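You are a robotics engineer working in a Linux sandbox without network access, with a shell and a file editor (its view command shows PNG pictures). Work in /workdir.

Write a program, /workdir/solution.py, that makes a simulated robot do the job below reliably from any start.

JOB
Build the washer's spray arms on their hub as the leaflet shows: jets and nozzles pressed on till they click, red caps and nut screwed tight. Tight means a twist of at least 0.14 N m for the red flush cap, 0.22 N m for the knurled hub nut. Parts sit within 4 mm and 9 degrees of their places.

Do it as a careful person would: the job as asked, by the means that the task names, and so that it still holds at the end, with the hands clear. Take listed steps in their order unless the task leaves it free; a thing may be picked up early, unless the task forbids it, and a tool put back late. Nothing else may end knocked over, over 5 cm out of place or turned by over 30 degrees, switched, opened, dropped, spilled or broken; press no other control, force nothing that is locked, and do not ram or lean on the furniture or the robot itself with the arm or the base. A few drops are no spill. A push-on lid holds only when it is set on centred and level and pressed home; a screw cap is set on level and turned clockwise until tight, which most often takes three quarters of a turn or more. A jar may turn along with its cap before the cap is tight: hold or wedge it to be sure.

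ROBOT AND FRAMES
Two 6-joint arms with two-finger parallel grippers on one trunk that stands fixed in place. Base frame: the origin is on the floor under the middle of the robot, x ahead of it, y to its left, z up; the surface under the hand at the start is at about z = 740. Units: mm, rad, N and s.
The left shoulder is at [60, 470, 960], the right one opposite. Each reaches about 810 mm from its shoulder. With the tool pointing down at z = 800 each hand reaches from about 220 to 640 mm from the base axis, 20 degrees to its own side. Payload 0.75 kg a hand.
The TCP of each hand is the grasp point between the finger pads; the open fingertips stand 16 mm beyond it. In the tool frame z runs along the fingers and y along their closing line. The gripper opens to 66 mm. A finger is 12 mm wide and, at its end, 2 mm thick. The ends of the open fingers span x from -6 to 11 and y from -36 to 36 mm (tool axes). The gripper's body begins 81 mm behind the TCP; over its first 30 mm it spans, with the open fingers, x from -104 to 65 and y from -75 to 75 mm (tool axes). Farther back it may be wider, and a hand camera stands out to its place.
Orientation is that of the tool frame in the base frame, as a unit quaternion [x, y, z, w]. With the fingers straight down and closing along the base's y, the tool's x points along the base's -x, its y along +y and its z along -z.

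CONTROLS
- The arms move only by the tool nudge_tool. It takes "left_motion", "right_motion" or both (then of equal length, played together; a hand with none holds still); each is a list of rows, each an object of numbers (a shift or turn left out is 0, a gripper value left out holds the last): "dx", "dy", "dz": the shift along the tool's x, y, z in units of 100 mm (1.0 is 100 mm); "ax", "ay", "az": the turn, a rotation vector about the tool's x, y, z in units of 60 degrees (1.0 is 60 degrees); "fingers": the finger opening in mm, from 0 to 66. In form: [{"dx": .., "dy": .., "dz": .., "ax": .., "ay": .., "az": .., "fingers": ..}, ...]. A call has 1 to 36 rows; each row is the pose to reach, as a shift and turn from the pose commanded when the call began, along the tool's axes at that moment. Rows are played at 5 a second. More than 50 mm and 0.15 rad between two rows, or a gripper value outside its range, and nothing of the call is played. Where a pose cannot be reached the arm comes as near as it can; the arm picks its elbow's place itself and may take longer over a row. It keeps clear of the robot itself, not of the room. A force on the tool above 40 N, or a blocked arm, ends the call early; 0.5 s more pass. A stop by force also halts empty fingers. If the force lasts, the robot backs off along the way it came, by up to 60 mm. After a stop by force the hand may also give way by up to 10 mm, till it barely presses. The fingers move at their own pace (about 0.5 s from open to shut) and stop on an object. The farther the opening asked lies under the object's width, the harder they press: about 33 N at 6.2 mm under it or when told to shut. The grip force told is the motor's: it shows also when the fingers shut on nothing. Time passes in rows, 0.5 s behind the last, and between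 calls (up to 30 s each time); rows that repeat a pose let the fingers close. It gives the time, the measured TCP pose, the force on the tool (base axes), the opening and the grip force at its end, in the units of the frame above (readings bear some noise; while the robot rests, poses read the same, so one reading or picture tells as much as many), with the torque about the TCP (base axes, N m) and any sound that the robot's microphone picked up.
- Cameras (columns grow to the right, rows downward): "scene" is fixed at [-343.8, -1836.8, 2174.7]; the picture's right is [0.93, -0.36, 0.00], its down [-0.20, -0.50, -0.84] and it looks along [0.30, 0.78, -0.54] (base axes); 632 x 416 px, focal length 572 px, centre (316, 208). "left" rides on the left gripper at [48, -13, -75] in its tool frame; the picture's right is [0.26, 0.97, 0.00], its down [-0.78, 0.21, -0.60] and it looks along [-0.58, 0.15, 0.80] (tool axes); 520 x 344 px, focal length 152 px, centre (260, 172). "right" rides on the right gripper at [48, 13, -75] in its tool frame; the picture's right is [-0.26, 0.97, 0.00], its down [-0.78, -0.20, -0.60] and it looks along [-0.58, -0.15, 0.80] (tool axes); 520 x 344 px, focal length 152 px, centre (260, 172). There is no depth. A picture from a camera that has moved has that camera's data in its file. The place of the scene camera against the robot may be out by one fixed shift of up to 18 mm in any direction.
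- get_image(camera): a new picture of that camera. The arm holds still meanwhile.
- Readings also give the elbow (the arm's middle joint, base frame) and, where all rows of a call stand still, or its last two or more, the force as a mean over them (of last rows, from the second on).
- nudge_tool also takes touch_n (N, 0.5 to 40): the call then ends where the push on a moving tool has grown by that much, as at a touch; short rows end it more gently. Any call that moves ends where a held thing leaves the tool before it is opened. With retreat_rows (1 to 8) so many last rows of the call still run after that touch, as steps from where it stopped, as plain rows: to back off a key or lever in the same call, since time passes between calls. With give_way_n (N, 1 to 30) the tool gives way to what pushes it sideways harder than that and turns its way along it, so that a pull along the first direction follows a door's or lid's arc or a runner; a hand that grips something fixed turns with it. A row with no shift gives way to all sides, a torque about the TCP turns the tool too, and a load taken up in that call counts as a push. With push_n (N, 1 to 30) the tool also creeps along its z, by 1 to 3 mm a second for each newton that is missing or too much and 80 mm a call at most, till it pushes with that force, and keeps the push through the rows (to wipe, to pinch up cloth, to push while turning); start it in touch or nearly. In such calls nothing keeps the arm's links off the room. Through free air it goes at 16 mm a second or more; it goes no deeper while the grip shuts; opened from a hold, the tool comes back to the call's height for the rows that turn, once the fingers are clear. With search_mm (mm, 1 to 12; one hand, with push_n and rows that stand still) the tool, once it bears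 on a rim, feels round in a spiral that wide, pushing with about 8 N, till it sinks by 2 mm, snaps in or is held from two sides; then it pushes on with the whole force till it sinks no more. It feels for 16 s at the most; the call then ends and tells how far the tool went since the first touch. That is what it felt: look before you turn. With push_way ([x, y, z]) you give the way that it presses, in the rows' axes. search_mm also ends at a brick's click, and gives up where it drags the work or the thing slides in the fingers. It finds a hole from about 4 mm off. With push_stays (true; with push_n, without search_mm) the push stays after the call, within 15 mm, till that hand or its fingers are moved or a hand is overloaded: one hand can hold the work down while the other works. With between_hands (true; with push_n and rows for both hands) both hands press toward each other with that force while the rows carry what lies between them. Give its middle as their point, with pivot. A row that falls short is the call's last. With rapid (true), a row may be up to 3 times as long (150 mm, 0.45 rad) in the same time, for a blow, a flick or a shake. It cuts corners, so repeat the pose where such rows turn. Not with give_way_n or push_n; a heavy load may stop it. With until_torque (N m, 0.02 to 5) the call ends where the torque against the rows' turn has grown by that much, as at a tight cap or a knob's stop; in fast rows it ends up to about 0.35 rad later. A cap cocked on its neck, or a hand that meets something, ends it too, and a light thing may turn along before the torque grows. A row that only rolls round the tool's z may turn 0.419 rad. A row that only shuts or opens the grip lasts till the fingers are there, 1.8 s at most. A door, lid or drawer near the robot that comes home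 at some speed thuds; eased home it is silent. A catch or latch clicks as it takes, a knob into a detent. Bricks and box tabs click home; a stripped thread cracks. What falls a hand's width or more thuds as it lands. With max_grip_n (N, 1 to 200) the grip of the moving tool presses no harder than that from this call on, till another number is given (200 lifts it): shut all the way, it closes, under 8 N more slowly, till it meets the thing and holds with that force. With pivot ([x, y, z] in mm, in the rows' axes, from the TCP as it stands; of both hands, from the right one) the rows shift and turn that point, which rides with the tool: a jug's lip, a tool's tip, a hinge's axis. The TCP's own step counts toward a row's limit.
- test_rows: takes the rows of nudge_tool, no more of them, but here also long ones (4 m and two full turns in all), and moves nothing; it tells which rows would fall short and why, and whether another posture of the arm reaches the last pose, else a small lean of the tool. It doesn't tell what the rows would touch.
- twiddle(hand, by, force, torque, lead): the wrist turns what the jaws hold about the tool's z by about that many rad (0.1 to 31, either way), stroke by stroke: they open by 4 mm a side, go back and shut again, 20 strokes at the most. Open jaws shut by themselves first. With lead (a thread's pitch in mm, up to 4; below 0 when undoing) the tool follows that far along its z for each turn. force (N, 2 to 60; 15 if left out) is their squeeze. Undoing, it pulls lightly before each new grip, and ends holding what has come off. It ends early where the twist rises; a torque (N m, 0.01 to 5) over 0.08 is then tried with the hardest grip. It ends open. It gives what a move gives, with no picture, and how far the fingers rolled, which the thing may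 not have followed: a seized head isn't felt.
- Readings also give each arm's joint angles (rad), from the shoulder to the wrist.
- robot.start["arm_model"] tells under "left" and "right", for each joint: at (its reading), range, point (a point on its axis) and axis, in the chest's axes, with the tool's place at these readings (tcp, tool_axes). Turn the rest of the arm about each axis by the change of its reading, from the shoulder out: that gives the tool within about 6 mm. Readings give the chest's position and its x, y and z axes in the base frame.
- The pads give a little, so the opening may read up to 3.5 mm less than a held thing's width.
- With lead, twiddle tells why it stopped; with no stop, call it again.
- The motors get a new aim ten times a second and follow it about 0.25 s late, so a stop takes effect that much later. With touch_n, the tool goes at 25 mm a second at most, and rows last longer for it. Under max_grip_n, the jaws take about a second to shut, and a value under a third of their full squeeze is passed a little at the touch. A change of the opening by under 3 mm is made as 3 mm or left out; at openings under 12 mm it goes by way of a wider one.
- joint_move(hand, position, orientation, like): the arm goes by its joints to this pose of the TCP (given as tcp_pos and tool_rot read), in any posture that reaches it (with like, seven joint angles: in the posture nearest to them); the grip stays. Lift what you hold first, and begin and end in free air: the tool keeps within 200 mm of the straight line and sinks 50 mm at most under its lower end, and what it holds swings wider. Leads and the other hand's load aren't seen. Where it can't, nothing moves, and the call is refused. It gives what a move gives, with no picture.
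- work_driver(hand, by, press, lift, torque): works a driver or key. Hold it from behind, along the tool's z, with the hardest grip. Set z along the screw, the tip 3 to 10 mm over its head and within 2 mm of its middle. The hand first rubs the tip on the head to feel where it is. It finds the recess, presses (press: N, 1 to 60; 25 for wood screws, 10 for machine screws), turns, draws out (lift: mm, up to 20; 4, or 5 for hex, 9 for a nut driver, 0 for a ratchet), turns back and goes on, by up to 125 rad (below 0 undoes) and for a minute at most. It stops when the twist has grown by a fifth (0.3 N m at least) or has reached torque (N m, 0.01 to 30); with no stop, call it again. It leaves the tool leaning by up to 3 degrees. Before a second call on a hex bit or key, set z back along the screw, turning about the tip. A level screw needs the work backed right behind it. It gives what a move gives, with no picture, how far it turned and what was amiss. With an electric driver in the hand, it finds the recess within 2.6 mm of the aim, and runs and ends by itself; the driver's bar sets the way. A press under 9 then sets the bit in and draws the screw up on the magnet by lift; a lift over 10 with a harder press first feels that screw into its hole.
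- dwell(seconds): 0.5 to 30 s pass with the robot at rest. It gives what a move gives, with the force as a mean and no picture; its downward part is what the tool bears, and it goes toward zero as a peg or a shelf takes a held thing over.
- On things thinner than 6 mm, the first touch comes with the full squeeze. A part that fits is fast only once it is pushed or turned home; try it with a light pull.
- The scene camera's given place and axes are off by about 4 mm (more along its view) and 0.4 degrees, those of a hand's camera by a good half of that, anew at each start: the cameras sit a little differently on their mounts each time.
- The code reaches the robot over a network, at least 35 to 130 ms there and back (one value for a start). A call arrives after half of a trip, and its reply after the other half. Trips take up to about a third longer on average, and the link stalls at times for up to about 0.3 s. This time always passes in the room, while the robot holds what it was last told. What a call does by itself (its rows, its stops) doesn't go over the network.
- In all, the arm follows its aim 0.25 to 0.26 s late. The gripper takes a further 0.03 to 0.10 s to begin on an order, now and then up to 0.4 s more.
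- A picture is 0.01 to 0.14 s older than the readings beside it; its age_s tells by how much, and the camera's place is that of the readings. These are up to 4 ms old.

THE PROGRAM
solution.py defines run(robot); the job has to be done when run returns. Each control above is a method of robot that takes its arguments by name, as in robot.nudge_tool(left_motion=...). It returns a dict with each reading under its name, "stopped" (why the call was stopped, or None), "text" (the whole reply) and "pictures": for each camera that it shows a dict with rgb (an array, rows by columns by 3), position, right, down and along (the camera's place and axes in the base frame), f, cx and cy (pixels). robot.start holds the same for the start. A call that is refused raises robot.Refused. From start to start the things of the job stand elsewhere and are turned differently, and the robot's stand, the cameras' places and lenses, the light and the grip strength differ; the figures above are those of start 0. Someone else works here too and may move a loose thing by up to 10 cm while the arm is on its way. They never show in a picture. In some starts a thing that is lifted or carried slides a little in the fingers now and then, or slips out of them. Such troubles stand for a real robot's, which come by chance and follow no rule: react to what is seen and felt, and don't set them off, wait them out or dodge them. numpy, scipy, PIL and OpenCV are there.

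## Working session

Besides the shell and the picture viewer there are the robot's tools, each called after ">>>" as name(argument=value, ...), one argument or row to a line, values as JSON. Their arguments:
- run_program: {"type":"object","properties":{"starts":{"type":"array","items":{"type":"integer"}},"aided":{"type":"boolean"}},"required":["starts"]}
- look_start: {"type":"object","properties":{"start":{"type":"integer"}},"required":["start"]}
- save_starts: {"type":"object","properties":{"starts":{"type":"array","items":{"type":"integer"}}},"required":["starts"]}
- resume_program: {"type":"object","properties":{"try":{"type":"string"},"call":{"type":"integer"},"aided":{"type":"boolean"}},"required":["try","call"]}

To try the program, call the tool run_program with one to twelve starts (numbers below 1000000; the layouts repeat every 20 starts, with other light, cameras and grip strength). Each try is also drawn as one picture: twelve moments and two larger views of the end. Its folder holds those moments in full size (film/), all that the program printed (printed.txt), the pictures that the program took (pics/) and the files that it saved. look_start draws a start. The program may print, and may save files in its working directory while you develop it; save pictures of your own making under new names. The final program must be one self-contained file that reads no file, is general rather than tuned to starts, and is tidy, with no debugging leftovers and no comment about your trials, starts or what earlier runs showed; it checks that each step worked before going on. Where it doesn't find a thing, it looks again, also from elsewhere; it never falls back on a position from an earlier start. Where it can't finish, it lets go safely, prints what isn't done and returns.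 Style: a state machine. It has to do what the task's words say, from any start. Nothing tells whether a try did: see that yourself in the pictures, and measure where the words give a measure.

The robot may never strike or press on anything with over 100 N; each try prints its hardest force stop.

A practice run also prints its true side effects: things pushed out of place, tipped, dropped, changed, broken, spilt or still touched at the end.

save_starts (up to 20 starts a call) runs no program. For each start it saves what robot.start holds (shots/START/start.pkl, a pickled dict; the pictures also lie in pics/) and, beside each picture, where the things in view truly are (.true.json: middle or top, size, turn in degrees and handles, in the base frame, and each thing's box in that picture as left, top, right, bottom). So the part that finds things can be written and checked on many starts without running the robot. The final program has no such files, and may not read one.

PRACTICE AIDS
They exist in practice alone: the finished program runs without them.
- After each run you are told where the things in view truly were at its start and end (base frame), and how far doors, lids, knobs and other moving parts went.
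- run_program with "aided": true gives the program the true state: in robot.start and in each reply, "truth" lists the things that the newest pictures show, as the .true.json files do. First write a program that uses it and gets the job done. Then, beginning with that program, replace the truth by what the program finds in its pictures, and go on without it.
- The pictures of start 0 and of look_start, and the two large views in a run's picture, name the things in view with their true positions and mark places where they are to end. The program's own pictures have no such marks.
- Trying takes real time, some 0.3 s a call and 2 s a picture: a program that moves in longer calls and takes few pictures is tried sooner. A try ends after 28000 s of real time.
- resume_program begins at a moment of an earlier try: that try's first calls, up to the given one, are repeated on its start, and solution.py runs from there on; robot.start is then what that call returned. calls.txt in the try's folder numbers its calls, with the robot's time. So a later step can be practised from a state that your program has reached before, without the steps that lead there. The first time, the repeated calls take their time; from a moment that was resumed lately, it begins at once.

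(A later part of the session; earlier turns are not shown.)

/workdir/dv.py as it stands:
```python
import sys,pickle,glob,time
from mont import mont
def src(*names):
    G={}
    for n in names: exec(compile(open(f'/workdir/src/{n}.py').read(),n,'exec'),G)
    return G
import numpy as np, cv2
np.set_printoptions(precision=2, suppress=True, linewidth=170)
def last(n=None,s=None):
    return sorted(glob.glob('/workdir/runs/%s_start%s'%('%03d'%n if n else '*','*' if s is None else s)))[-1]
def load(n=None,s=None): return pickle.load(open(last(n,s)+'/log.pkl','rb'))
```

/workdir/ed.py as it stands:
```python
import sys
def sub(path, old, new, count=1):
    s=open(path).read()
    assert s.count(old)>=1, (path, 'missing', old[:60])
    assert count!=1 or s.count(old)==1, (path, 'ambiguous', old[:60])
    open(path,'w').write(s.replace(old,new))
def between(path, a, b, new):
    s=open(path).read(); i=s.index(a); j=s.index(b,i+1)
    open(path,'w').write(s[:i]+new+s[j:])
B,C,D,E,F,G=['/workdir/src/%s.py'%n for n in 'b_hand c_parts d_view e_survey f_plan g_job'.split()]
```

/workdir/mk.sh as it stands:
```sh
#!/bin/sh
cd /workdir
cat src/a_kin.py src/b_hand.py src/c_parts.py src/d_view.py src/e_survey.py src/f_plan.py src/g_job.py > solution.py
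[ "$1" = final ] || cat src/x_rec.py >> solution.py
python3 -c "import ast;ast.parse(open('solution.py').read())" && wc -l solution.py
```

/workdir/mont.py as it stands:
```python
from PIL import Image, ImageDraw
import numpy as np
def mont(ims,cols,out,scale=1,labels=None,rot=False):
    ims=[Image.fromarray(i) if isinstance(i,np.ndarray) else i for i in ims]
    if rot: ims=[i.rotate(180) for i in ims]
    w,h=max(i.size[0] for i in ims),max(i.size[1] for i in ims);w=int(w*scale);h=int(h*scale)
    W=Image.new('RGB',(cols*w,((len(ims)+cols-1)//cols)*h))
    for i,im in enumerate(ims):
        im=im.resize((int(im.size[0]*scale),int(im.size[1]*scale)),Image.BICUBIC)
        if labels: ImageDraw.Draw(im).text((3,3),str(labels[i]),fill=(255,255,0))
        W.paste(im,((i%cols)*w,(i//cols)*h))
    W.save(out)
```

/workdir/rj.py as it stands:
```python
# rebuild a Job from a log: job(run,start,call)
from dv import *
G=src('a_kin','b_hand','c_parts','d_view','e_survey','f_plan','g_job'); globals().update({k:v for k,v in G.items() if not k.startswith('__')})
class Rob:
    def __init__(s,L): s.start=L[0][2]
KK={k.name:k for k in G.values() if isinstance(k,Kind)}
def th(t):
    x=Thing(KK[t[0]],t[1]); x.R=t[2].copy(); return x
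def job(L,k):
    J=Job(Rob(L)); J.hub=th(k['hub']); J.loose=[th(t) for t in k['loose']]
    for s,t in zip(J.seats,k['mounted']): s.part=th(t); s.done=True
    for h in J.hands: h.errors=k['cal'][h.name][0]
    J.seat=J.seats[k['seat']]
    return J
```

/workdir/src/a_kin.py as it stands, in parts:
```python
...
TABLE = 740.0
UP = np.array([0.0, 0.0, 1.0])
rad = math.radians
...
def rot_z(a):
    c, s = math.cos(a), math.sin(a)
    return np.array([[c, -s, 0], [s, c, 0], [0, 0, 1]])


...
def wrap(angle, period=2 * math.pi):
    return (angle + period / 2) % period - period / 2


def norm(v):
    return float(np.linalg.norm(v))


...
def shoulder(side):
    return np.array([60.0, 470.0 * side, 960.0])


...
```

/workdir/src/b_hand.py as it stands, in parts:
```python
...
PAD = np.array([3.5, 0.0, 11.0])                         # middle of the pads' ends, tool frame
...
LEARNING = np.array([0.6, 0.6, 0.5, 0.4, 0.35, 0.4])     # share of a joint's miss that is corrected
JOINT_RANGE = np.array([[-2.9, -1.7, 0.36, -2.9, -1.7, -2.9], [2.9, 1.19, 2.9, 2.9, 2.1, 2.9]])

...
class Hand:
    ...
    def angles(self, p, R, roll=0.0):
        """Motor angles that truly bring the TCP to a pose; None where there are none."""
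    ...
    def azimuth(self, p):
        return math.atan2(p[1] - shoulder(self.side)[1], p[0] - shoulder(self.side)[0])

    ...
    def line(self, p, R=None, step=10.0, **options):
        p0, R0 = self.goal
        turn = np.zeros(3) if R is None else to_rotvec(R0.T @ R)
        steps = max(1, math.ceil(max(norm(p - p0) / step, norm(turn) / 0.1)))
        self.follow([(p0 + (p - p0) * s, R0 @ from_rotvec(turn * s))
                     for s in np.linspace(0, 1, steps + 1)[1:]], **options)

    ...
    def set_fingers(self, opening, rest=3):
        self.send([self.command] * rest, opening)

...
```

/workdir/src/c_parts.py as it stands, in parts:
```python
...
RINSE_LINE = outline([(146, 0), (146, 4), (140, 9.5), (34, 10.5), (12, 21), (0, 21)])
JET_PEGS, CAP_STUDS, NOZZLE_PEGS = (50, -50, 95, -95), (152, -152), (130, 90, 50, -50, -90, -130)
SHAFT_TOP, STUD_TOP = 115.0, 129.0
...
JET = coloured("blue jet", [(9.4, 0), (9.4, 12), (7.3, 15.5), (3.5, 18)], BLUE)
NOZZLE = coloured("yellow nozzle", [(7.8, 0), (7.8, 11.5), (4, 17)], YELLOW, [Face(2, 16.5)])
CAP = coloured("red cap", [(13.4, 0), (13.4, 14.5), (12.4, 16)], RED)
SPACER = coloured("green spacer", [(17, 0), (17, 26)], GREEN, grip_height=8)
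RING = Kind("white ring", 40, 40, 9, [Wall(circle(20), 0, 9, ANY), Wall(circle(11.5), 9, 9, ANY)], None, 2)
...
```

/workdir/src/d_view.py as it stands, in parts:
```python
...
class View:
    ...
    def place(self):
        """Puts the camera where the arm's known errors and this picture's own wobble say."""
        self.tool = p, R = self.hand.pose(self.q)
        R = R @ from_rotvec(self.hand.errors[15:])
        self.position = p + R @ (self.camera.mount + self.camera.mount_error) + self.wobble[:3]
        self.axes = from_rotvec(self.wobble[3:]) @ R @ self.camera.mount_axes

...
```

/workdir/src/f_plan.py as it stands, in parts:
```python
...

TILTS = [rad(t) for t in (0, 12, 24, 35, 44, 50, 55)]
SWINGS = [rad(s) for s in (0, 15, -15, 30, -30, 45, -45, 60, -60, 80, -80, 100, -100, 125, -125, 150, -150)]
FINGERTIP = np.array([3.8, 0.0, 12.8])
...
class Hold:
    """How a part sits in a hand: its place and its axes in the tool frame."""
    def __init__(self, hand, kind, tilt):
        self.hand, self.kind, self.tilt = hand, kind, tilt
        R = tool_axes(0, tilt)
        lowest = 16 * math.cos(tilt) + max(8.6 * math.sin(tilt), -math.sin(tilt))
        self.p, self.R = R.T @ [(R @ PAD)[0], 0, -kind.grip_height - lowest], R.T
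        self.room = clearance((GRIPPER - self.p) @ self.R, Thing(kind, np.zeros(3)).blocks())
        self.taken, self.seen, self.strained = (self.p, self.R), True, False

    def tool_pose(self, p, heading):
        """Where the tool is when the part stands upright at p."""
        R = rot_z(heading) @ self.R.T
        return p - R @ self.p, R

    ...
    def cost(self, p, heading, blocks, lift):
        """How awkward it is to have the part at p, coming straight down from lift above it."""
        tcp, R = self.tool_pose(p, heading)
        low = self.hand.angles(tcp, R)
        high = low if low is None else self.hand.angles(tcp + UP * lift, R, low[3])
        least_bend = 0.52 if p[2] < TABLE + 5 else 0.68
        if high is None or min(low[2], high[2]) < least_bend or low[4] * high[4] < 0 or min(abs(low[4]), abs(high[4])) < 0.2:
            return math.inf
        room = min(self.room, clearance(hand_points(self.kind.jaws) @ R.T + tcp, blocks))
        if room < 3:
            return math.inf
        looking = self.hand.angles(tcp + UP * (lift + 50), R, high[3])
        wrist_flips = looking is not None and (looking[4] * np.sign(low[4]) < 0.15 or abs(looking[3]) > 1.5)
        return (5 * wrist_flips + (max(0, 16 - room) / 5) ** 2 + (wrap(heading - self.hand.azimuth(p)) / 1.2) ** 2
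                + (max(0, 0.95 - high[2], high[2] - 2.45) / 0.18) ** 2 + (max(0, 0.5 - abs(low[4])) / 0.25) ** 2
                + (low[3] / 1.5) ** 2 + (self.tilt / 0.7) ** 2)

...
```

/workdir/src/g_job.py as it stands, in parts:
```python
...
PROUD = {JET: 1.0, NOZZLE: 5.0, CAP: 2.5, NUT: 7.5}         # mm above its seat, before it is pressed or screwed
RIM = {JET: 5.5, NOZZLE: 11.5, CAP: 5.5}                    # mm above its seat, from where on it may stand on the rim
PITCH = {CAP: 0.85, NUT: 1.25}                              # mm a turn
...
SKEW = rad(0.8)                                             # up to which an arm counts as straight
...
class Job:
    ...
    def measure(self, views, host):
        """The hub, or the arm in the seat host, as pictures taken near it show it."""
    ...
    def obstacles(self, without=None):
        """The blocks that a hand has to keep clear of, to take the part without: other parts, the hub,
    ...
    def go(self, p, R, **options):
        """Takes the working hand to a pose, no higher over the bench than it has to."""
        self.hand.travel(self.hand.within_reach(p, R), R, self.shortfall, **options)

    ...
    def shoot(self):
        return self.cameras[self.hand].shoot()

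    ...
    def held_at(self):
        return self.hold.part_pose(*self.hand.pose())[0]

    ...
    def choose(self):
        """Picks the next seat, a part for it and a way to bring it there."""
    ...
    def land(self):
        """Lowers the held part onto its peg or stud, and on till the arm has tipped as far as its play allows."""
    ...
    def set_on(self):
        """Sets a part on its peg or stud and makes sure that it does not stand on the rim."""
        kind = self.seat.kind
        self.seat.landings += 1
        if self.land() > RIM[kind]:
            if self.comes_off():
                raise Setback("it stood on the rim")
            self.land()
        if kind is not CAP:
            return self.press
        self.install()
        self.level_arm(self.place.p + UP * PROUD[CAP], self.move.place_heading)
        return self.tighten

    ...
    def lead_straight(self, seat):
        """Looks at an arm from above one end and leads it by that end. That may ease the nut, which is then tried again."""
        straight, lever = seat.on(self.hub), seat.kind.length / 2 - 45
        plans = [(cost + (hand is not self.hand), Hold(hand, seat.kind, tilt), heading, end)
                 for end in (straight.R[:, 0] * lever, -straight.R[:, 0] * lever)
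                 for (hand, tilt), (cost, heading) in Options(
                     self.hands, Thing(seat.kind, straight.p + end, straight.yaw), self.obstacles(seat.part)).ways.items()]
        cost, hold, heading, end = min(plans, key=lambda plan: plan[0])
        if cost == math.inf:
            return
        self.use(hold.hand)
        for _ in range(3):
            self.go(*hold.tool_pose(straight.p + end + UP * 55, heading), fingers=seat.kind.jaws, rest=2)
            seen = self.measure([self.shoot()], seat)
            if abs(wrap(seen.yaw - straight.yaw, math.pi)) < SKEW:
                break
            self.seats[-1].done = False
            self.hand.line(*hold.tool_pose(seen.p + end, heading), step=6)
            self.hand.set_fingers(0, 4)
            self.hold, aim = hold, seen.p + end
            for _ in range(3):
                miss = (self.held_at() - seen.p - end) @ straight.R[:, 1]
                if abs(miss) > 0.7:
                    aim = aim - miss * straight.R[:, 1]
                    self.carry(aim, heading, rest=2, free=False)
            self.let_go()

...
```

```bash
cd /workdir && cat > /tmp/b.py <<'EOF'
from rj import *
import os
for run in (29,31,33,38,40,43):
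  for d in sorted(glob.glob('runs/%03d_start*'%run)):
    s=int(d.split('start')[1])
    if not os.path.exists(d+'/log.pkl'): continue
    L,N=load(run,s)
    for n,(i,t,k) in enumerate(N):
        if t=='>fetch': k0=k
        new=None
        if t=='!fetch' and 'not where' in k['error']:
            nx=[x for x in N[n:] if x[1]=='<search'][0][2]; new=nx['loose'][-1]; how='gone'
        if t=='<fetch' and k['hold'] is None: new=k['part']; how='near'
        if new:
            p0=k0['part'][1]; p=new[1]; r=lambda p:min(norm((p-shoulder(sd))[:2]) for sd in(1,-1))
            print(run,s,i,how,new[0],p0[:2].round(),p[:2].round(),'d %.0f'%norm(p-p0),'reach %.0f -> %.0f'%(r(p0),r(p)))
EOF
PYTHONPATH=.:$PYTHONPATH python3 /tmp/b.py
```

```text
31 0 201 near blue jet [697. 468.] [697. 468.] d 0 reach 637 -> 637
31 10 746 near rinse arm [ 587. -626.] [ 587. -626.] d 0 reach 550 -> 550
31 10 996 near hub nut [497.  -7.] [497.  -7.] d 0 reach 637 -> 637
31 10 1005 near hub nut [ 525. -321.] [ 525. -321.] d 0 reach 488 -> 488
31 10 1013 near hub nut [ 339. -412.] [ 339. -412.] d 0 reach 285 -> 285
31 10 1021 near hub nut [ 339. -414.] [ 339. -414.] d 0 reach 285 -> 285
31 10 1031 near hub nut [ 339. -413.] [ 339. -414.] d 1 reach 285 -> 284
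31 10 1075 near hub nut [ 500. -371.] [ 500. -371.] d 0 reach 451 -> 451
31 15 893 near hub nut [ 625. -291.] [ 625. -291.] d 0 reach 593 -> 593
31 15 911 near hub nut [564. 227.] [564. 227.] d 0 reach 560 -> 560
31 15 937 near hub nut [568. 210.] [568. 210.] d 0 reach 571 -> 571
31 15 963 near hub nut [557. 199.] [557. 199.] d 0 reach 566 -> 566
31 2 216 near blue jet [ 285. -129.] [ 286. -129.] d 1 reach 408 -> 409
31 2 902 near yellow nozzle [ 428. -289.] [ 428. -289.] d 0 reach 410 -> 410
31 2 1009 near yellow nozzle [ 460. -449.] [ 449. -447.] d 11 reach 400 -> 390
31 5 1005 near hub nut [ 412. -171.] [ 412. -171.] d 0 reach 462 -> 462
31 5 1022 near hub nut [ 480. -258.] [ 480. -258.] d 0 reach 471 -> 471
31 5 1030 near hub nut [ 412. -170.] [ 412. -170.] d 0 reach 462 -> 462
31 5 1038 near hub nut [ 413. -171.] [ 413. -171.] d 0 reach 463 -> 463
31 5 1046 near hub nut [ 413. -171.] [ 413. -171.] d 0 reach 463 -> 463
31 5 1054 near hub nut [ 413. -171.] [ 413. -171.] d 0 reach 463 -> 463
31 5 1062 near hub nut [ 414. -171.] [ 414. -171.] d 0 reach 463 -> 463
31 5 1070 near hub nut [ 413. -171.] [ 413. -171.] d 0 reach 462 -> 462
31 5 1078 near hub nut [ 413. -171.] [ 413. -171.] d 0 reach 463 -> 463
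31 5 1086 near hub nut [ 413. -171.] [ 413. -171.] d 0 reach 463 -> 463
31 5 1094 near hub nut [ 414. -171.] [ 414. -171.] d 0 reach 463 -> 463
31 5 1102 near hub nut [ 413. -171.] [ 413. -171.] d 0 reach 463 -> 463
31 5 1110 near hub nut [ 413. -171.] [ 413. -171.] d 0 reach 463 -> 463
31 5 1118 near hub nut [ 413. -172.] [ 413. -172.] d 0 reach 462 -> 462
31 5 1126 near hub nut [ 413. -171.] [ 413. -171.] d 0 reach 463 -> 463
31 5 1134 near hub nut [ 413. -171.] [ 413. -171.] d 0 reach 463 -> 463
31 5 1142 near hub nut [ 413. -171.] [ 413. -171.] d 0 reach 463 -> 463
31 5 1150 near hub nut [ 413. -171.] [ 413. -171.] d 0 reach 463 -> 463
31 5 1158 near hub nut [ 413. -171.] [ 413. -171.] d 0 reach 463 -> 463
31 5 1166 near hub nut [ 413. -171.] [ 413. -171.] d 0 reach 463 -> 463
31 5 1174 near hub nut [ 413. -171.] [ 413. -171.] d 0 reach 463 -> 463
31 5 1182 near hub nut [ 413. -171.] [ 413. -171.] d 0 reach 463 -> 463
31 5 1190 near hub nut [ 413. -171.] [ 413. -171.] d 0 reach 463 -> 463
31 5 1198 near hub nut [ 414. -171.] [ 414. -171.] d 0 reach 463 -> 463
31 5 1206 near hub nut [ 413. -171.] [ 413. -171.] d 0 reach 463 -> 463
31 5 1214 near hub nut [ 413. -170.] [ 413. -170.] d 0 reach 463 -> 463
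31 5 1222 near hub nut [ 413. -171.] [ 413. -171.] d 0 reach 462 -> 462
31 5 1230 near hub nut [ 413. -171.] [ 413. -171.] d 0 reach 463 -> 463
31 5 1238 near hub nut [ 413. -171.] [ 413. -171.] d 0 reach 463 -> 463
31 5 1246 near hub nut [ 413. -171.] [ 413. -171.] d 0 reach 463 -> 463
31 5 1254 near hub nut [ 413. -171.] [ 413. -171.] d 0 reach 463 -> 463
31 5 1262 near hub nut [ 413. -171.] [ 413. -171.] d 0 reach 463 -> 463
31 5 1270 near hub nut [ 413. -170.] [ 413. -170.] d 0 reach 463 -> 463
31 5 1278 near hub nut [ 413. -170.] [ 413. -170.] d 0 reach 463 -> 463
31 5 1286 near hub nut [ 413. -171.] [ 413. -171.] d 0 reach 463 -> 463
31 5 1294 near hub nut [ 413. -171.] [ 413. -171.] d 0 reach 463 -> 463
31 5 1302 near hub nut [ 413. -171.] [ 413. -171.] d 0 reach 463 -> 463
31 5 1310 near hub nut [ 413. -171.] [ 413. -171.] d 0 reach 463 -> 463
31 5 1318 near hub nut [ 413. -171.] [ 413. -171.] d 0 reach 463 -> 463
31 5 1326 near hub nut [ 413. -171.] [ 413. -171.] d 0 reach 463 -> 463
31 5 1334 near hub nut [ 413. -171.] [ 413. -171.] d 0 reach 463 -> 463
31 5 1342 near hub nut [ 413. -171.] [ 413. -171.] d 0 reach 463 -> 463
31 5 1350 near hub nut [ 413. -171.] [ 413. -171.] d 0 reach 463 -> 463
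31 5 1358 near hub nut [ 413. -171.] [ 413. -171.] d 0 reach 463 -> 463
31 5 1366 near hub nut [ 413. -170.] [ 413. -170.] d 0 reach 463 -> 463
31 5 1374 near hub nut [ 413. -171.] [ 413. -171.] d 0 reach 463 -> 463
31 5 1382 near hub nut [ 413. -171.] [ 413. -171.] d 0 reach 463 -> 463
31 5 1390 near hub nut [ 413. -171.] [ 413. -171.] d 0 reach 463 -> 463
31 5 1398 near hub nut [ 413. -171.] [ 413. -171.] d 0 reach 463 -> 463
31 5 1406 near hub nut [ 413. -171.] [ 413. -171.] d 0 reach 463 -> 463
31 5 1414 near hub nut [ 413. -171.] [ 413. -171.] d 0 reach 463 -> 463
31 5 1422 near hub nut [ 413. -171.] [ 413. -171.] d 0 reach 463 -> 463
31 5 1430 near hub nut [ 413. -170.] [ 413. -170.] d 0 reach 463 -> 463
31 5 1438 near hub nut [ 413. -171.] [ 413. -171.] d 0 reach 463 -> 463
31 5 1446 near hub nut [ 413. -171.] [ 413. -171.] d 0 reach 463 -> 463
31 5 1454 near hub nut [ 413. -171.] [ 413. -171.] d 0 reach 463 -> 463
31 5 1462 near hub nut [ 413. -171.] [ 413. -171.] d 0 reach 463 -> 463
31 5 1470 near hub nut [ 413. -171.] [ 413. -171.] d 0 reach 463 -> 463
31 5 1478 near hub nut [ 413. -171.] [ 413. -171.] d 0 reach 463 -> 463
31 5 1486 near hub nut [ 413. -171.] [ 413. -171.] d 0 reach 463 -> 463
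31 5 1494 near hub nut [ 413. -171.] [ 413. -171.] d 0 reach 463 -> 463
31 5 1502 near hub nut [ 413. -171.] [ 413. -171.] d 0 reach 463 -> 463
31 5 1510 near hub nut [ 413. -170.] [ 413. -170.] d 0 reach 463 -> 463
31 5 1518 near hub nut [ 413. -171.] [ 413. -171.] d 0 reach 463 -> 463
31 5 1526 near hub nut [ 413. -171.] [ 413. -171.] d 0 reach 463 -> 463
31 5 1534 near hub nut [ 413. -171.] [ 413. -171.] d 0 reach 463 -> 463
31 5 1542 near hub nut [ 413. -171.] [ 413. -171.] d 0 reach 463 -> 463
31 5 1550 near hub nut [ 413. -171.] [ 413. -171.] d 0 reach 462 -> 462
31 5 1558 near hub nut [ 413. -171.] [ 413. -171.] d 0 reach 463 -> 463
31 6 138 near hub nut [ 485. -181.] [ 485. -181.] d 0 reach 514 -> 514
31 6 982 near hub nut [516. -48.] [516. -48.] d 0 reach 621 -> 621
31 6 988 near hub nut [516. -47.] [516. -47.] d 0 reach 622 -> 622
31 6 994 near hub nut [516. -48.] [516. -48.] d 0 reach 622 -> 622
31 9 106 near yellow nozzle [ 448. -122.] [ 448. -123.] d 1 reach 521 -> 521
33 11 169 gone blue jet [609. 411.] [685. 443.] d 82 reach 552 -> 625
33 13 104 gone blue jet [488.  51.] [558.  -3.] d 88 reach 599 -> 683
33 14 298 gone red cap [328.  49.] [291. -22.] d 80 reach 499 -> 504
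33 18 131 gone blue jet [544. 377.] [532. 464.] d 87 reach 493 -> 472
33 19 152 gone blue jet [448. 383.] [502. 317.] d 85 reach 397 -> 468
33 3 773 gone yellow nozzle [ 354. -398.] [ 375. -407.] d 23 reach 303 -> 321
33 3 840 near yellow nozzle [ 392. -398.] [ 384. -400.] d 8 reach 340 -> 331
33 3 1103 gone yellow nozzle [ 424. -279.] [ 414. -292.] d 17 reach 411 -> 396
38 24 260 gone blue jet [420. 188.] [398. 124.] d 67 reach 457 -> 484
38 25 163 gone blue jet [618. 393.] [642. 327.] d 70 reach 563 -> 599
38 27 781 gone yellow nozzle [282. -19.] [262. -15.] d 21 reach 503 -> 498
38 29 177 gone blue jet [363.  46.] [382. -38.] d 86 reach 521 -> 539
38 31 321 gone red cap [541. 336.] [599. 284.] d 78 reach 500 -> 571
40 32 159 gone red cap [493.  72.] [522. 124.] d 60 reach 589 -> 577
40 36 121 gone yellow nozzle [ 527. -111.] [ 516. -177.] d 68 reach 590 -> 542
40 39 1267 gone hub nut [673. 133.] [673. 133.] d 0 reach 700 -> 700
40 41 447 gone red cap [602. 380.] [588. 433.] d 55 reach 549 -> 529
43 44 123 gone hub nut [474. 108.] [564. 137.] d 95 reach 550 -> 604
43 45 212 gone blue jet [372.  78.] [393. 165.] d 89 reach 501 -> 452
43 46 78 gone white ring [374.  61.] [392. -32.] d 95 reach 515 -> 550
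43 49 123 gone yellow nozzle [ 449. -120.] [ 491. -190.] d 82 reach 523 -> 514
43 50 799 gone green spacer [584.  30.] [640. -11.] d 69 reach 684 -> 739
43 54 166 gone blue jet [562. 325.] [503. 320.] d 60 reach 523 -> 468
```

```bash
cd /workdir && cat > /tmp/a.py <<'EOF'
from rj import *
L,N=load(43,50)
k=[k for i,t,k in N if t=='!choose'][0]
J=job(L,k); part=[p for p in J.loose if p.kind is SPACER][0]; print(part.p,J.hub.p)
blocks=J.obstacles(part)
for lim in (1.19,1.215):
 JOINT_RANGE[1,1]=lim
 for hand in J.hands:
  print(hand.name,hand.errors[:13])
  for kind in (SPACER,RING,JET):
   out=[]
   for tilt in TILTS[3:]+[rad(58),rad(62)]:
    h=Hold(hand,kind,tilt); hd=hand.azimuth(part.p); w=np.array([math.cos(hd),math.sin(hd),0]); foot=shoulder(hand.side)*[1,1,0]+UP*TABLE
    r=max(r for r in range(600,800) if hand.angles(*h.tool_pose(foot+w*r,hd)) is not None); q=hand.angles(*h.tool_pose(foot+w*r,hd))
    out.append('%.0f: %d q2 %.2f q4 %.2f'%(math.degrees(tilt),r,q[2],q[4]))
   print(lim,kind.name,*out,sep=' | ')
EOF
PYTHONPATH=.:$PYTHONPATH python3 /tmp/a.py
```

```text
[641.19 -10.46 740.  ] [ 467.87 -198.65  740.  ]
left [-0.    0.01 -0.    0.01  0.02 -0.   -0.   -0.   -0.   -0.   -1.12  1.35 -1.43]
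1.19 | green spacer | 35: 705 q2 0.67 q4 0.66 | 44: 724 q2 0.74 q4 0.43 | 50: 733 q2 0.80 q4 0.27 | 55: 737 q2 0.86 q4 0.13 | 58: 739 q2 0.88 q4 0.04 | 62: 739 q2 0.93 q4 -0.08
1.19 | white ring | 35: 703 q2 0.69 q4 0.64 | 44: 721 q2 0.77 q4 0.41 | 50: 730 q2 0.82 q4 0.25 | 55: 734 q2 0.88 q4 0.11 | 58: 735 q2 0.91 q4 0.02 | 62: 735 q2 0.96 q4 -0.10
1.19 | blue jet | 35: 704 q2 0.68 q4 0.65 | 44: 723 q2 0.75 q4 0.42 | 50: 731 q2 0.81 q4 0.26 | 55: 736 q2 0.86 q4 0.12 | 58: 737 q2 0.90 q4 0.03 | 62: 737 q2 0.95 q4 -0.09
right [-0.   -0.01 -0.    0.02  0.01 -0.04  0.   -0.   -0.01 -0.01 -1.71  0.12 -1.6 ]
1.19 | green spacer | 35: 704 q2 0.69 q4 0.66 | 44: 723 q2 0.76 q4 0.43 | 50: 732 q2 0.81 q4 0.27 | 55: 737 q2 0.86 q4 0.14 | 58: 738 q2 0.90 q4 0.05 | 62: 738 q2 0.95 q4 -0.07
1.19 | white ring | 35: 703 q2 0.70 q4 0.65 | 44: 721 q2 0.78 q4 0.41 | 50: 729 q2 0.84 q4 0.25 | 55: 734 q2 0.88 q4 0.11 | 58: 735 q2 0.92 q4 0.03 | 62: 734 q2 0.97 q4 -0.10
1.19 | blue jet | 35: 704 q2 0.69 q4 0.66 | 44: 722 q2 0.77 q4 0.42 | 50: 731 q2 0.82 q4 0.26 | 55: 735 q2 0.88 q4 0.12 | 58: 736 q2 0.91 q4 0.03 | 62: 736 q2 0.96 q4 -0.08
left [-0.    0.01 -0.    0.01  0.02 -0.   -0.   -0.   -0.   -0.   -1.12  1.35 -1.43]
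1.215 | green spacer | 35: 708 q2 0.62 q4 0.68 | 44: 728 q2 0.69 q4 0.46 | 50: 737 q2 0.75 q4 0.30 | 55: 742 q2 0.80 q4 0.16 | 58: 744 q2 0.83 q4 0.07 | 62: 745 q2 0.88 q4 -0.04
1.215 | white ring | 35: 706 q2 0.65 q4 0.66 | 44: 726 q2 0.71 q4 0.44 | 50: 735 q2 0.76 q4 0.28 | 55: 739 q2 0.83 q4 0.13 | 58: 741 q2 0.85 q4 0.05 | 62: 741 q2 0.91 q4 -0.07
1.215 | blue jet | 35: 707 q2 0.64 q4 0.67 | 44: 727 q2 0.70 q4 0.45 | 50: 736 q2 0.76 q4 0.29 | 55: 741 q2 0.81 q4 0.15 | 58: 742 q2 0.85 q4 0.06 | 62: 743 q2 0.89 q4 -0.06
right [-0.   -0.01 -0.    0.02  0.01 -0.04  0.   -0.   -0.01 -0.01 -1.71  0.12 -1.6 ]
1.215 | green spacer | 35: 708 q2 0.63 q4 0.69 | 44: 727 q2 0.71 q4 0.46 | 50: 737 q2 0.76 q4 0.30 | 55: 742 q2 0.81 q4 0.16 | 58: 743 q2 0.85 q4 0.07 | 62: 744 q2 0.89 q4 -0.04
1.215 | white ring | 35: 706 q2 0.66 q4 0.67 | 44: 725 q2 0.73 q4 0.44 | 50: 734 q2 0.78 q4 0.28 | 55: 739 q2 0.83 q4 0.14 | 58: 740 q2 0.87 q4 0.05 | 62: 740 q2 0.92 q4 -0.07
1.215 | blue jet | 35: 707 q2 0.64 q4 0.68 | 44: 726 q2 0.72 q4 0.45 | 50: 735 q2 0.77 q4 0.29 | 55: 740 q2 0.83 q4 0.15 | 58: 742 q2 0.85 q4 0.06 | 62: 742 q2 0.91 q4 -0.06
```

```bash
cd /workdir && cat > al.py <<'EOF'
from dv import *
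import math
yaw=lambda R:math.degrees(math.atan2(R[1,0],R[0,0]))
w=lambda a:(a+45)%90-45
for s in map(int,sys.argv[2:]):
    L,N=load(int(sys.argv[1]),s); on=False; out=[]
    for i,t,k in N:
        if t=='>align': on=True; out.append('hub %.2f'%w(yaw(k['hub'][2])))
        if t=='<align': on=False
        if on and t=='adjust': out.append('%s %.2f(m%.2f)'%(k['after'][0][0][0],w(yaw(k['after'][0][2])),k['after'][0][3]))
        if out and t=='>tighten': out.append('tighten')
    print(s,*out)
EOF
python3 al.py 43 44 45 46 47 48 49 51 52 53 54 59
```

```text
44 hub 0.24 w 0.01(m0.70) r -0.48(m0.75)
45 hub 0.13 w -0.87(m0.68) w 0.53(m0.66) r 0.12(m0.81) tighten
46 hub 0.40 w -0.17(m0.76) r -0.49(m0.82) r 0.46(m0.79) tighten
47 hub 0.28 w 0.29(m0.73) r -0.68(m0.79) r -0.41(m0.77) tighten
48 hub 0.19 w -0.77(m0.69) w -0.76(m0.66) w -0.83(m0.67) r 0.01(m0.77) tighten
49 hub 0.36 w -1.78(m0.73) w -0.52(m0.73) w -0.45(m0.76) r 0.72(m0.79) tighten
51 hub -0.40 w -1.75(m0.70) w -1.67(m0.75) w -1.32(m0.74) r -1.07(m0.76) tighten
52 hub -0.81 w -0.82(m0.67) r -0.45(m0.82)
53 hub -0.40 w -0.97(m0.76) r -1.32(m0.79) r -0.77(m0.76) tighten
54 hub 0.33 w -1.53(m0.75) w -0.84(m0.74) w -1.04(m0.73) r 1.35(m0.78) r 0.65(m0.76) tighten
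59 hub 0.46 w 0.93(m0.71) r -1.60(m0.80) r 0.05(m0.79) tighten
```

```bash
cd /workdir && for s in 48 51; do a=$(python3 tr.py 43 $s -s | grep ">align" | cut -d' ' -f1); python3 tr.py 43 $s $a $((a+34)) -d -a | cut -c1-150; done
```

```text
   1277 adj hub nut [469.0 -49.3 853.9] moved [-0.3 -0.1 -0.1] [-0.0 -0.0 0.0] m 0.77
   1278 drive r at [470.7 -172.9 855.3] miss [1.0 -1.0 -0.7] [-0.0 0.0 -0.2] F [0 1 2] T [0.03 -0.03 -0.06] op 65.6  
   1279 adj wash arm [468.2 -51.2 781.2] moved [-0.1 -1.7 2.2] [-0.2 -0.0 0.1] m 0.69
   1280 drive r at [467.5 -175.4 802.9] miss [-1.1 -0.8 -0.3] [-0.3 0.3 0.2] F [0 -0 3] T [0.01 0.06 -0.04] op 65.6  
   1282 drive r at [467.7 -175.7 801.3] miss [-1.9 -1.0 -1.8] [-0.2 0.2 0.2] F [-8 -5 -0] T [0.08 -0.48 -0.11] op 35.4  
   1283 drive r at [467.9 -175.7 801.4] miss [-2.7 -1.0 -1.8] [-0.3 0.4 0.2] F [-10 -6 0] T [0.01 -0.43 -0.13] op 35.4  
   1284 drive r at [468.3 -175.7 801.4] miss [-3.1 -1.0 -1.8] [-0.5 0.5 0.3] F [-11 -7 1] T [0.04 -0.46 -0.10] op 35.4  
   1285 drive r at [468.2 -179.3 779.3] miss [0.1 -0.0 -0.1] [0.0 -0.0 -0.0] F [3 2 -1] T [0.02 -0.12 0.11] op 35.4  
   1287 drive r at [468.2 -179.6 825.5] miss [0.2 -0.2 1.0] [-0.2 0.1 -0.0] F [-1 0 -4] T [0.07 -0.07 0.01] op 65.9  
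   1288 drive r at [470.0 -172.6 856.7] miss [0.3 -0.7 0.7] [0.0 0.0 0.1] F [1 -0 2] T [-0.08 0.07 0.07] op 65.9  
   1289 adj wash arm [468.1 -51.2 781.2] moved [-0.2 -1.8 2.2] [-0.2 -0.0 0.1] m 0.66
   1290 drive r at [468.5 -173.6 803.2] miss [0.1 1.2 -0.1] [-0.0 0.1 0.0] F [2 1 2] T [-0.06 0.07 -0.02] op 65.9  
   1292 drive r at [468.0 -177.1 779.6] miss [-0.0 0.1 0.0] [0.0 -0.0 0.0] F [2 3 -0] T [-0.23 0.15 0.00] op 35.4  
   1294 drive r at [468.0 -177.3 825.6] miss [0.0 -0.2 1.0] [-0.0 -0.0 0.0] F [1 1 -4] T [-0.01 -0.04 0.00] op 65.9  
   1295 drive r at [468.1 -173.4 855.2] miss [-1.6 -1.5 -0.8] [0.1 0.1 0.1] F [-1 -1 2] T [0.04 -0.03 0.02] op 65.9  
   1296 adj wash arm [468.1 -51.3 781.3] moved [-0.1 -1.8 2.3] [-0.2 -0.1 -0.0] m 0.67
   1297 drive r at [467.3 -173.8 802.0] miss [-1.2 1.0 -1.3] [-0.1 0.3 0.2] F [0 2 3] T [-0.03 0.07 -0.06] op 65.9  
   1299 drive r at [467.1 -174.1 801.3] miss [-3.0 0.7 -1.9] [-0.2 0.4 0.4] F [-8 -5 0] T [0.10 -0.46 0.17] op 35.4  
   1300 drive r at [467.3 -174.1 801.3] miss [-4.3 0.7 -1.9] [-0.3 0.6 0.3] F [-10 -6 1] T [0.10 -0.37 0.12] op 35.4  
   1301 drive r at [467.5 -174.1 801.2] miss [-5.5 0.7 -2.0] [-0.4 0.7 0.2] F [-12 -7 1] T [0.13 -0.28 0.19] op 35.4  
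   1302 drive r at [467.3 -177.8 779.2] miss [-0.0 -0.0 -0.1] [0.0 -0.0 0.0] F [6 3 2] T [-0.03 0.17 0.03] op 35.4  
   1304 drive r at [466.6 -178.5 824.1] miss [-0.7 -0.8 -0.2] [0.0 -0.1 0.1] F [-1 -0 -4] T [0.09 -0.05 -0.02] op 65.9  
   1305 drive r at [371.4 -48.2 904.0] miss [-0.4 0.6 1.0] [0.1 -0.2 0.1] F [-6 -9 -0] T [0.04 -0.04 0.02] op 57.9  
   1306 adj rinse arm [469.7 -49.4 829.6] moved [0.4 0.1 0.6] [0.2 -0.3 0.0] m 0.77
1306 2102s >search  r seat 17
   1307 drive r at [462.9 -70.7 937.5] miss [-1.1 -0.2 -1.8] [-0.1 0.3 -0.1] F [6 7 -1] T [-0.06 0.05 -0.06] op 65.9  
   1309 drive r at [482.5 -66.1 940.3] miss [-0.3 0.6 1.0] [0.3 -0.1 0.1] F [-8 -5 -1] T [0.03 -0.01 -0.05] op 65.9  
   1311 drive r at [448.6 -58.3 938.1] miss [-0.4 0.3 -1.2] [0.0 0.2 0.1] F [6 8 -0] T [-0.02 0.08 0.02] op 65.9  
   1260 adj hub nut [465.8 -3.6 853.3] moved [0.1 0.8 -0.7] [0.0 -0.0 0.0] m 0.90
   1261 drive r at [465.5 -128.0 856.4] miss [0.7 -0.9 0.4] [0.3 -0.3 -0.2] F [0 0 2] T [-0.02 0.07 -0.08] op 66.1  
   1262 adj wash arm [465.0 -5.3 780.5] moved [0.4 -0.7 1.5] [0.0 -0.0 -0.2] m 0.70
   1263 drive r at [464.0 -129.7 800.1] miss [-0.1 -0.9 -2.4] [-0.2 0.2 0.3] F [1 0 2] T [-0.05 0.04 -0.08] op 66.1  
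   1265 drive r at [463.5 -129.9 799.3] miss [-1.4 -1.1 -3.2] [-0.3 0.2 0.3] F [0 1 -7] T [-0.04 -0.15 0.09] op 35.3  
   1266 drive r at [463.4 -130.2 799.6] miss [-2.2 -1.4 -2.9] [-0.3 0.3 0.3] F [-3 -1 -10] T [-0.02 -0.15 0.01] op 35.3  
   1267 drive r at [463.4 -130.2 800.0] miss [-3.0 -1.4 -2.5] [-0.4 0.3 0.3] F [-7 -4 -12] T [0.04 -0.27 -0.05] op 35.3  
   1268 drive r at [463.4 -133.6 777.8] miss [0.1 0.2 -0.2] [0.1 -0.0 -0.1] F [1 1 -4] T [0.24 -0.10 -0.01] op 35.3  
   1270 drive r at [462.5 -134.4 821.8] miss [-0.8 -0.5 -1.2] [-0.1 -0.1 -0.0] F [1 1 -4] T [0.12 -0.04 0.04] op 66.1  
   1271 drive r at [463.5 -128.6 851.2] miss [-1.3 -1.5 -4.8] [-0.1 0.2 -0.2] F [2 1 2] T [-0.03 0.07 0.10] op 66.1  
   1272 adj wash arm [465.0 -5.3 780.6] moved [-0.6 -0.7 1.6] [-0.0 -0.0 0.2] m 0.75
   1273 drive r at [463.6 -128.8 803.0] miss [-0.6 0.0 0.4] [-0.2 0.2 -0.1] F [1 1 1] T [0.03 0.07 -0.11] op 66.1  
   1275 drive r at [464.3 -129.1 802.6] miss [-0.7 -0.3 0.0] [-0.4 0.4 0.4] F [-7 -6 2] T [-0.30 0.08 -0.09] op 35.3  
   1276 drive r at [464.1 -132.7 780.8] miss [-0.0 0.0 0.2] [-0.0 0.0 0.1] F [-3 -2 -2] T [0.16 -0.39 -0.01] op 35.3  
   1278 drive r at [464.4 -132.6 825.6] miss [0.2 0.1 -0.0] [-0.1 0.1 0.0] F [1 0 -2] T [0.08 -0.01 -0.01] op 66.1  
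   1279 drive r at [465.3 -128.2 854.2] miss [0.5 -1.1 -1.8] [-0.4 0.4 -0.1] F [-2 -3 1] T [0.05 -0.08 0.09] op 66.1  
   1280 adj wash arm [464.9 -5.3 780.7] moved [0.2 -0.6 1.7] [0.0 0.0 -0.2] m 0.74
   1281 drive r at [463.1 -129.9 802.5] miss [-0.9 -1.2 -0.2] [-0.1 0.1 -0.0] F [0 1 3] T [-0.06 0.00 0.06] op 66.1  
   1283 drive r at [463.2 -129.9 802.4] miss [-1.8 -1.2 -0.3] [-0.3 0.2 -0.0] F [-9 -7 1] T [0.20 -0.40 -0.11] op 35.3  
   1284 drive r at [463.6 -129.9 802.4] miss [-2.3 -1.1 -0.3] [-0.4 0.3 0.1] F [-10 -9 2] T [0.19 -0.34 -0.11] op 35.3  
   1285 drive r at [463.3 -133.6 780.4] miss [-0.2 0.0 -0.1] [-0.1 0.0 -0.0] F [2 2 -0] T [0.11 -0.21 -0.08] op 35.3  
   1287 drive r at [463.0 -134.1 825.7] miss [-0.4 -0.4 0.3] [-0.2 0.1 -0.0] F [0 1 -3] T [0.06 -0.03 0.04] op 66.1  
   1288 drive r at [366.0 -3.2 905.0] miss [0.2 -0.3 0.5] [0.1 -0.1 0.4] F [-4 -9 -1] T [0.08 0.01 0.08] op 58.0  
   1289 adj rinse arm [466.1 -4.0 829.1] moved [0.4 -0.3 0.1] [0.3 -0.2 -0.2] m 0.76
1289 2076s >search  r seat 17
   1290 drive r at [462.5 -24.6 937.8] miss [0.2 0.9 -2.0] [-0.0 0.1 0.1] F [6 7 -0] T [0.02 0.02 -0.04] op 66.1  
   1292 drive r at [480.4 -20.3 939.8] miss [0.2 -0.0 -0.0] [0.1 -0.2 0.0] F [-8 -6 -1] T [-0.07 -0.08 -0.07] op 66.1  
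   1294 drive r at [447.7 -14.8 941.3] miss [1.0 0.4 1.6] [0.2 -0.1 0.2] F [7 10 0] T [-0.07 0.11 0.00] op 66.1  
```

```bash
cd /workdir && PYTHONPATH=.:$PYTHONPATH python3 - <<'EOF'
from ed import *
sub(C,"(152, -152)","(153, -153)")
sub(B,"[2.9, 1.19, 2.9,","[2.9, 1.215, 2.9,")
sub(F,"TILTS = [rad(t) for t in (0, 12, 24, 35, 44, 50, 55)]\n","""STRETCHED = rad(52)     # the tilt of the farthest reach, at which a part is taken by the fingers' very ends
TILTS = [rad(t) for t in (0, 12, 24, 35, 44, 50, 55)] + [STRETCHED]
""")
sub(F,"R.T @ [(R @ PAD)[0], 0, -kind.grip_height - lowest], R.T","R.T @ [(R @ PAD)[0] + 4 * (tilt == STRETCHED), 0, -kind.grip_height - lowest], R.T")
sub(F,"""                + (low[3] / 1.5) ** 2 + (self.tilt / 0.7) ** 2)""","""                + (max(0, low[1] - 1.18) / 0.015) ** 2 + (low[3] / 1.5) ** 2 + (self.tilt / 0.7) ** 2 + 12 * (self.tilt == STRETCHED))""")
sub(G,"if self.land() > RIM[kind]:","if self.land() > RIM[kind] + 0.2 * min(self.seat.landings, 5):")
sub(G,"RIM = {JET: 5.5, NOZZLE: 11.5, CAP: 5.5}","RIM = {JET: 5.2, NOZZLE: 11.2, CAP: 5.6}")
sub(G,"""        for _ in range(3):
            self.go(*hold.tool_pose(straight.p + end + UP * 55, heading), fingers=seat.kind.jaws, rest=2)
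            seen = self.measure([self.shoot()], seat)
            if abs(wrap(seen.yaw - straight.yaw, math.pi)) < SKEW:
                break
            self.seats[-1].done = False
            self.hand.line(*hold.tool_pose(seen.p + end, heading), step=6)
            self.hand.set_fingers(0, 4)
            self.hold, aim = hold, seen.p + end
            for _ in range(3):
                miss = (self.held_at() - seen.p - end) @ straight.R[:, 1]
""","""        overshoot = 0.0
        for attempt in range(3):
            self.go(*hold.tool_pose(straight.p + end + UP * 55, heading), fingers=seat.kind.jaws, rest=2)
            seen = self.measure([self.shoot()], seat)
            skew = wrap(seen.yaw - straight.yaw, math.pi)
            if abs(skew) < SKEW:
                break
            self.seats[-1].done = False
            overshoot -= np.clip(skew, -0.02, 0.02) if attempt else 0.0
            aim = target = seen.p + rot_z(overshoot) @ end
            self.hand.line(*hold.tool_pose(seen.p + end, heading), step=6)
            self.hand.set_fingers(0, 4)
            self.hold = hold
            for _ in range(3):
                miss = (self.held_at() - target) @ straight.R[:, 1]
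""")
EOF
grep -n "TILTS" src/*.py; cat > /tmp/a.py <<'EOF'
from rj import *
L,N=load(43,50)
k=[k for i,t,k in N if t=='!choose'][0]
J=job(L,k); t=time.time(); print(J.choose(),time.time()-t); m=J.move; print(m.cost,m.hold.hand.name,math.degrees(m.hold.tilt),m.place.p)
EOF
PYTHONPATH=.:$PYTHONPATH python3 /tmp/a.py; python3 mkres.py 43 50 8
```

```text
src/f_plan.py:6:TILTS = [rad(t) for t in (0, 12, 24, 35, 44, 50, 55)] + [STRETCHED]
src/f_plan.py:138:                for tilt in TILTS:
src/f_plan.py:159:        for take, leave in [quarter_turn(hand, kind, quarters)] + [[Pinch(hand, kind, tilt, quarters)] * 2 for tilt in TILTS[::2]]:
src/g_job.py:633:        holds = [Hold(hand, part.kind, tilt) for hand in self.hands for tilt in TILTS]
<bound method Job.fetch of <Job object at 0x7fee06c65e80>> 0.7591140270233154
35.71948500655588 right 52.0 [282.7 -78.9 740. ]
1999 solution.py
resume try=043_start50 call=794
```

>>> resume_program(
  try="043_start50",
  call=794,
  aided=true,
)

```text
start 50: the program ran to its end; ended at 2323 s after 620 calls; force stops 0; side effects: none; picture: runs/044_start50/film.png
truly, at the start (base frame, mm): grey wash arm middle [449.0, 92.0, 756.0], turned 2.0 degrees; black rinse arm middle [587.0, -626.0, 752.0], turned -20.0 degrees; green spacer middle [587.0, 28.0, 753.0], turned 5.0 degrees; white thrust ring middle [540.0, -75.0, 744.0], turned 70.0 degrees; white thrust ring middle [585.0, -149.0, 744.0], turned 61.0 degrees; blue jet middle [676.0, 98.0, 749.0], turned -29.0 degrees; blue jet middle [575.0, 208.0, 749.0], turned -64.0 degrees; blue jet middle [463.0, 203.0, 749.0], turned 49.0 degrees; red flush cap middle [307.0, 190.0, 748.0], turned 36.0 degrees; red flush cap middle [415.0, 183.0, 748.0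], turned 159.0 degrees; yellow nozzle middle [424.0, -348.0, 748.0], turned -163.0 degrees; yellow nozzle middle [459.0, -419.0, 748.0], turned 35.0 degrees; yellow nozzle middle [329.0, -325.0, 748.0], turned -148.0 degrees; yellow nozzle middle [518.0, -313.0, 748.0], turned -51.0 degrees; yellow nozzle middle [384.0, -342.0, 748.0], turned -35.0 degrees; knurled hub nut middle [305.0, -166.0, 748.0], turned 122.0 degrees
truly, at the end (base frame, mm): grey wash arm middle [471.0, -200.0, 795.0], turned -90.0 degrees; black rinse arm middle [470.0, -200.0, 841.0], turned -1.0 degrees; green spacer middle [471.0, -200.0, 816.0], turned 34.0 degrees; white thrust ring middle [470.0, -200.0, 849.0], turned -46.0 degrees; blue jet middle [471.0, -105.0, 812.0], turned -49.0 degrees; blue jet middle [470.0, -295.0, 812.0], turned -115.0 degrees; blue jet middle [470.0, -250.0, 812.0], turned 26.0 degrees; red flush cap middle [470.0, -353.0, 811.0], turned 30.0 degrees; red flush cap middle [471.0, -47.0, 811.0], turned 162.0 degrees; yellow nozzle middle [380.0, -199.0, 854.0], turned -117.0 degrees; yellow nozzle middle [420.0, -199.0, 854.0], turned -137.0 degrees; yellow nozzle middle [340.0, -198.0, 853.0], turned -160.0 degrees; knurled hub nut middle [470.0, -200.0, 862.0], turned 147.0 degrees; blue tray middle [460.0, 570.0, 755.0], turned -90.0 degrees; red clip middle [400.0, -815.0, 752.0], turned -90.0 degrees; blue stacking post middle [470.0, -820.0, 775.0], turned -90.0 degrees
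green spacer: the green spacer is not where it was
The spray arms are built.
```

```bash
cd /workdir && python3 tr.py 43 51 | grep -n -B6 -A8 "does not go on"; python3 tr.py 43 52 | grep -B4 -A6 "meets"; python3 tr.py 43 48 | grep -B4 -A14 "left the tool"; python3 tr.py 43 46 | grep -B4 -A6 "jams";  python3 tr.py 43 59 | grep -B4 -A8 "left the tool"
```

```text
4-90 203s >slide_on  l seat 0
5-100 218s >fetch  l seat 1 yellow nozzle [478.5 -144.6 740.0] cost 4.0 right tilt 0 pick 38 place [279.3 -202.3 740.0] 51
6-111 244s >put_down  r seat 1
7-118 256s >fetch  r seat 1 wash arm [497.3 243.5 740.0] cost 2.8 left tilt 24 pick 2 place [465.7 -3.6 779.0] 270
8-128 277s >line_up  l seat 1
9-135 291s >slide_on  l seat 1
10:153 334s !slide_on Setback('it does not go on')
11-153 334s >recover  l seat 1
12-155 336s >line_up  l seat 1
13-162 346s >slide_on  l seat 1
14-172 361s >check  l seat 1
15-173 361s >fetch  l seat 2 blue jet [606.0 411.0 740.0] cost 1.2 left tilt 12 pick -6 place [466.1 46.4 803.0] -46
16-182 376s >line_up  l seat 2
17-190 389s >set_on  l seat 2
18-193 394s >press  l seat 2
149 296s >fetch  r seat 1 wash arm [455.3 217.9 740.0] cost 5.8 left tilt 0 pick 351 place [355.1 64.9 740.0] 255
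159 316s >put_down  l seat 1
166 329s >fetch  l seat 1 wash arm [355.3 64.0 740.0] cost 1.1 right tilt 12 pick 75 place [468.4 -56.7 779.0] 89
179 358s >line_up  r seat 1
184 366s !line_up Setback('it meets something above its seat')
184 366s >recover  r seat 1
186 368s >line_up  r seat 1
190 373s >set_aside  r seat 1
190 373s >put_down  r seat 1
197 386s >fetch  r seat 1 wash arm [522.5 -418.7 740.0] cost 2.6 right tilt 24 pick 30 place [468.4 -56.7 779.0] 89
207 399s >line_up  r seat 1
710 1206s >line_up  r seat 8
718 1218s >slide_on  r seat 8
726 1230s >check  r seat 8
727 1230s >fetch  r seat 9 rinse arm [603.1 -273.5 740.0] cost 1.8 right tilt 12 pick 1 place [469.3 -48.5 829.0] 0
736 1243s !pick Setback('stopped in row 3 (right hand): the held thing left the tool')
736 1243s !fetch Setback('stopped in row 3 (right hand): the held thing left the tool')
736 1243s >recover  r seat 9
740 1248s >search  r seat 9
746 1260s >fetch  r seat 9 rinse arm [602.7 -262.0 740.0] cost 1.8 right tilt 12 pick 1 place [469.3 -48.5 829.0] 0
755 1273s >line_up  r seat 9
761 1284s !line_up Setback('it meets something above its seat')
761 1284s >recover  r seat 9
763 1286s >line_up  r seat 9
770 1296s >slide_on  r seat 9
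775 1304s >check  r seat 9
776 1304s >fetch  r seat 10 yellow nozzle [629.7 -413.0 740.0] cost 4.3 right tilt 35 pick 36 place [599.3 -49.0 845.0] 38
785 1319s >line_up  r seat 10
792 1330s >set_on  r seat 10
795 1335s >press  r seat 10
800 1342s >check  r seat 10
708 1169s >check  r seat 7
709 1169s >fetch  r seat 8 green spacer [334.3 112.2 740.0] cost 1.0 right tilt 24 pick 65 place [519.7 -44.8 803.0] 58
718 1182s >line_up  r seat 8
726 1194s >slide_on  r seat 8
728 1197s !slide_on Setback('it jams on the shaft')
728 1197s >recover  r seat 8
730 1199s >set_aside  r seat 8
730 1199s >put_down  r seat 8
737 1211s >fetch  r seat 8 green spacer [582.3 -366.1 740.0] cost 2.8 right tilt 35 pick 41 place [519.7 -44.8 803.0] 58
746 1223s >line_up  r seat 8
752 1232s >slide_on  r seat 8
754 1236s !slide_on Setback('it jams on the shaft')
754 1236s >recover  r seat 8
756 1238s >set_aside  r seat 8
756 1238s >put_down  r seat 8
763 1250s >fetch  r seat 8 green spacer [580.8 -363.3 740.0] cost 3.2 right tilt 24 pick 27 place [519.7 -44.8 803.0] 58
772 1262s >line_up  r seat 8
777 1269s >slide_on  r seat 8
579 932s >slide_on  l seat 8
586 943s >check  l seat 8
587 943s >fetch  l seat 9 hub nut [311.0 40.2 740.0] cost 8.6 right tilt 12 pick 64 place [236.1 -149.1 740.0] 161
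597 966s >put_down  r seat 9
598 969s !put_down Setback('stopped in row 9 (right hand): the held thing left the tool')
598 969s >recover  r seat 9
602 974s >search  r seat 9
614 997s >fetch  r seat 9 rinse arm [471.4 -164.9 740.0] cost 11.3 right tilt 24 pick 173 place [303.8 131.5 740.0] 60
623 1014s >put_down  r seat 9
630 1029s >fetch  r seat 9 rinse arm [305.1 132.6 740.0] cost 1.9 left tilt 0 pick 240 place [419.5 52.4 829.0] 0
644 1059s >line_up  l seat 9
649 1069s >slide_on  l seat 9
655 1078s >check  l seat 9
```

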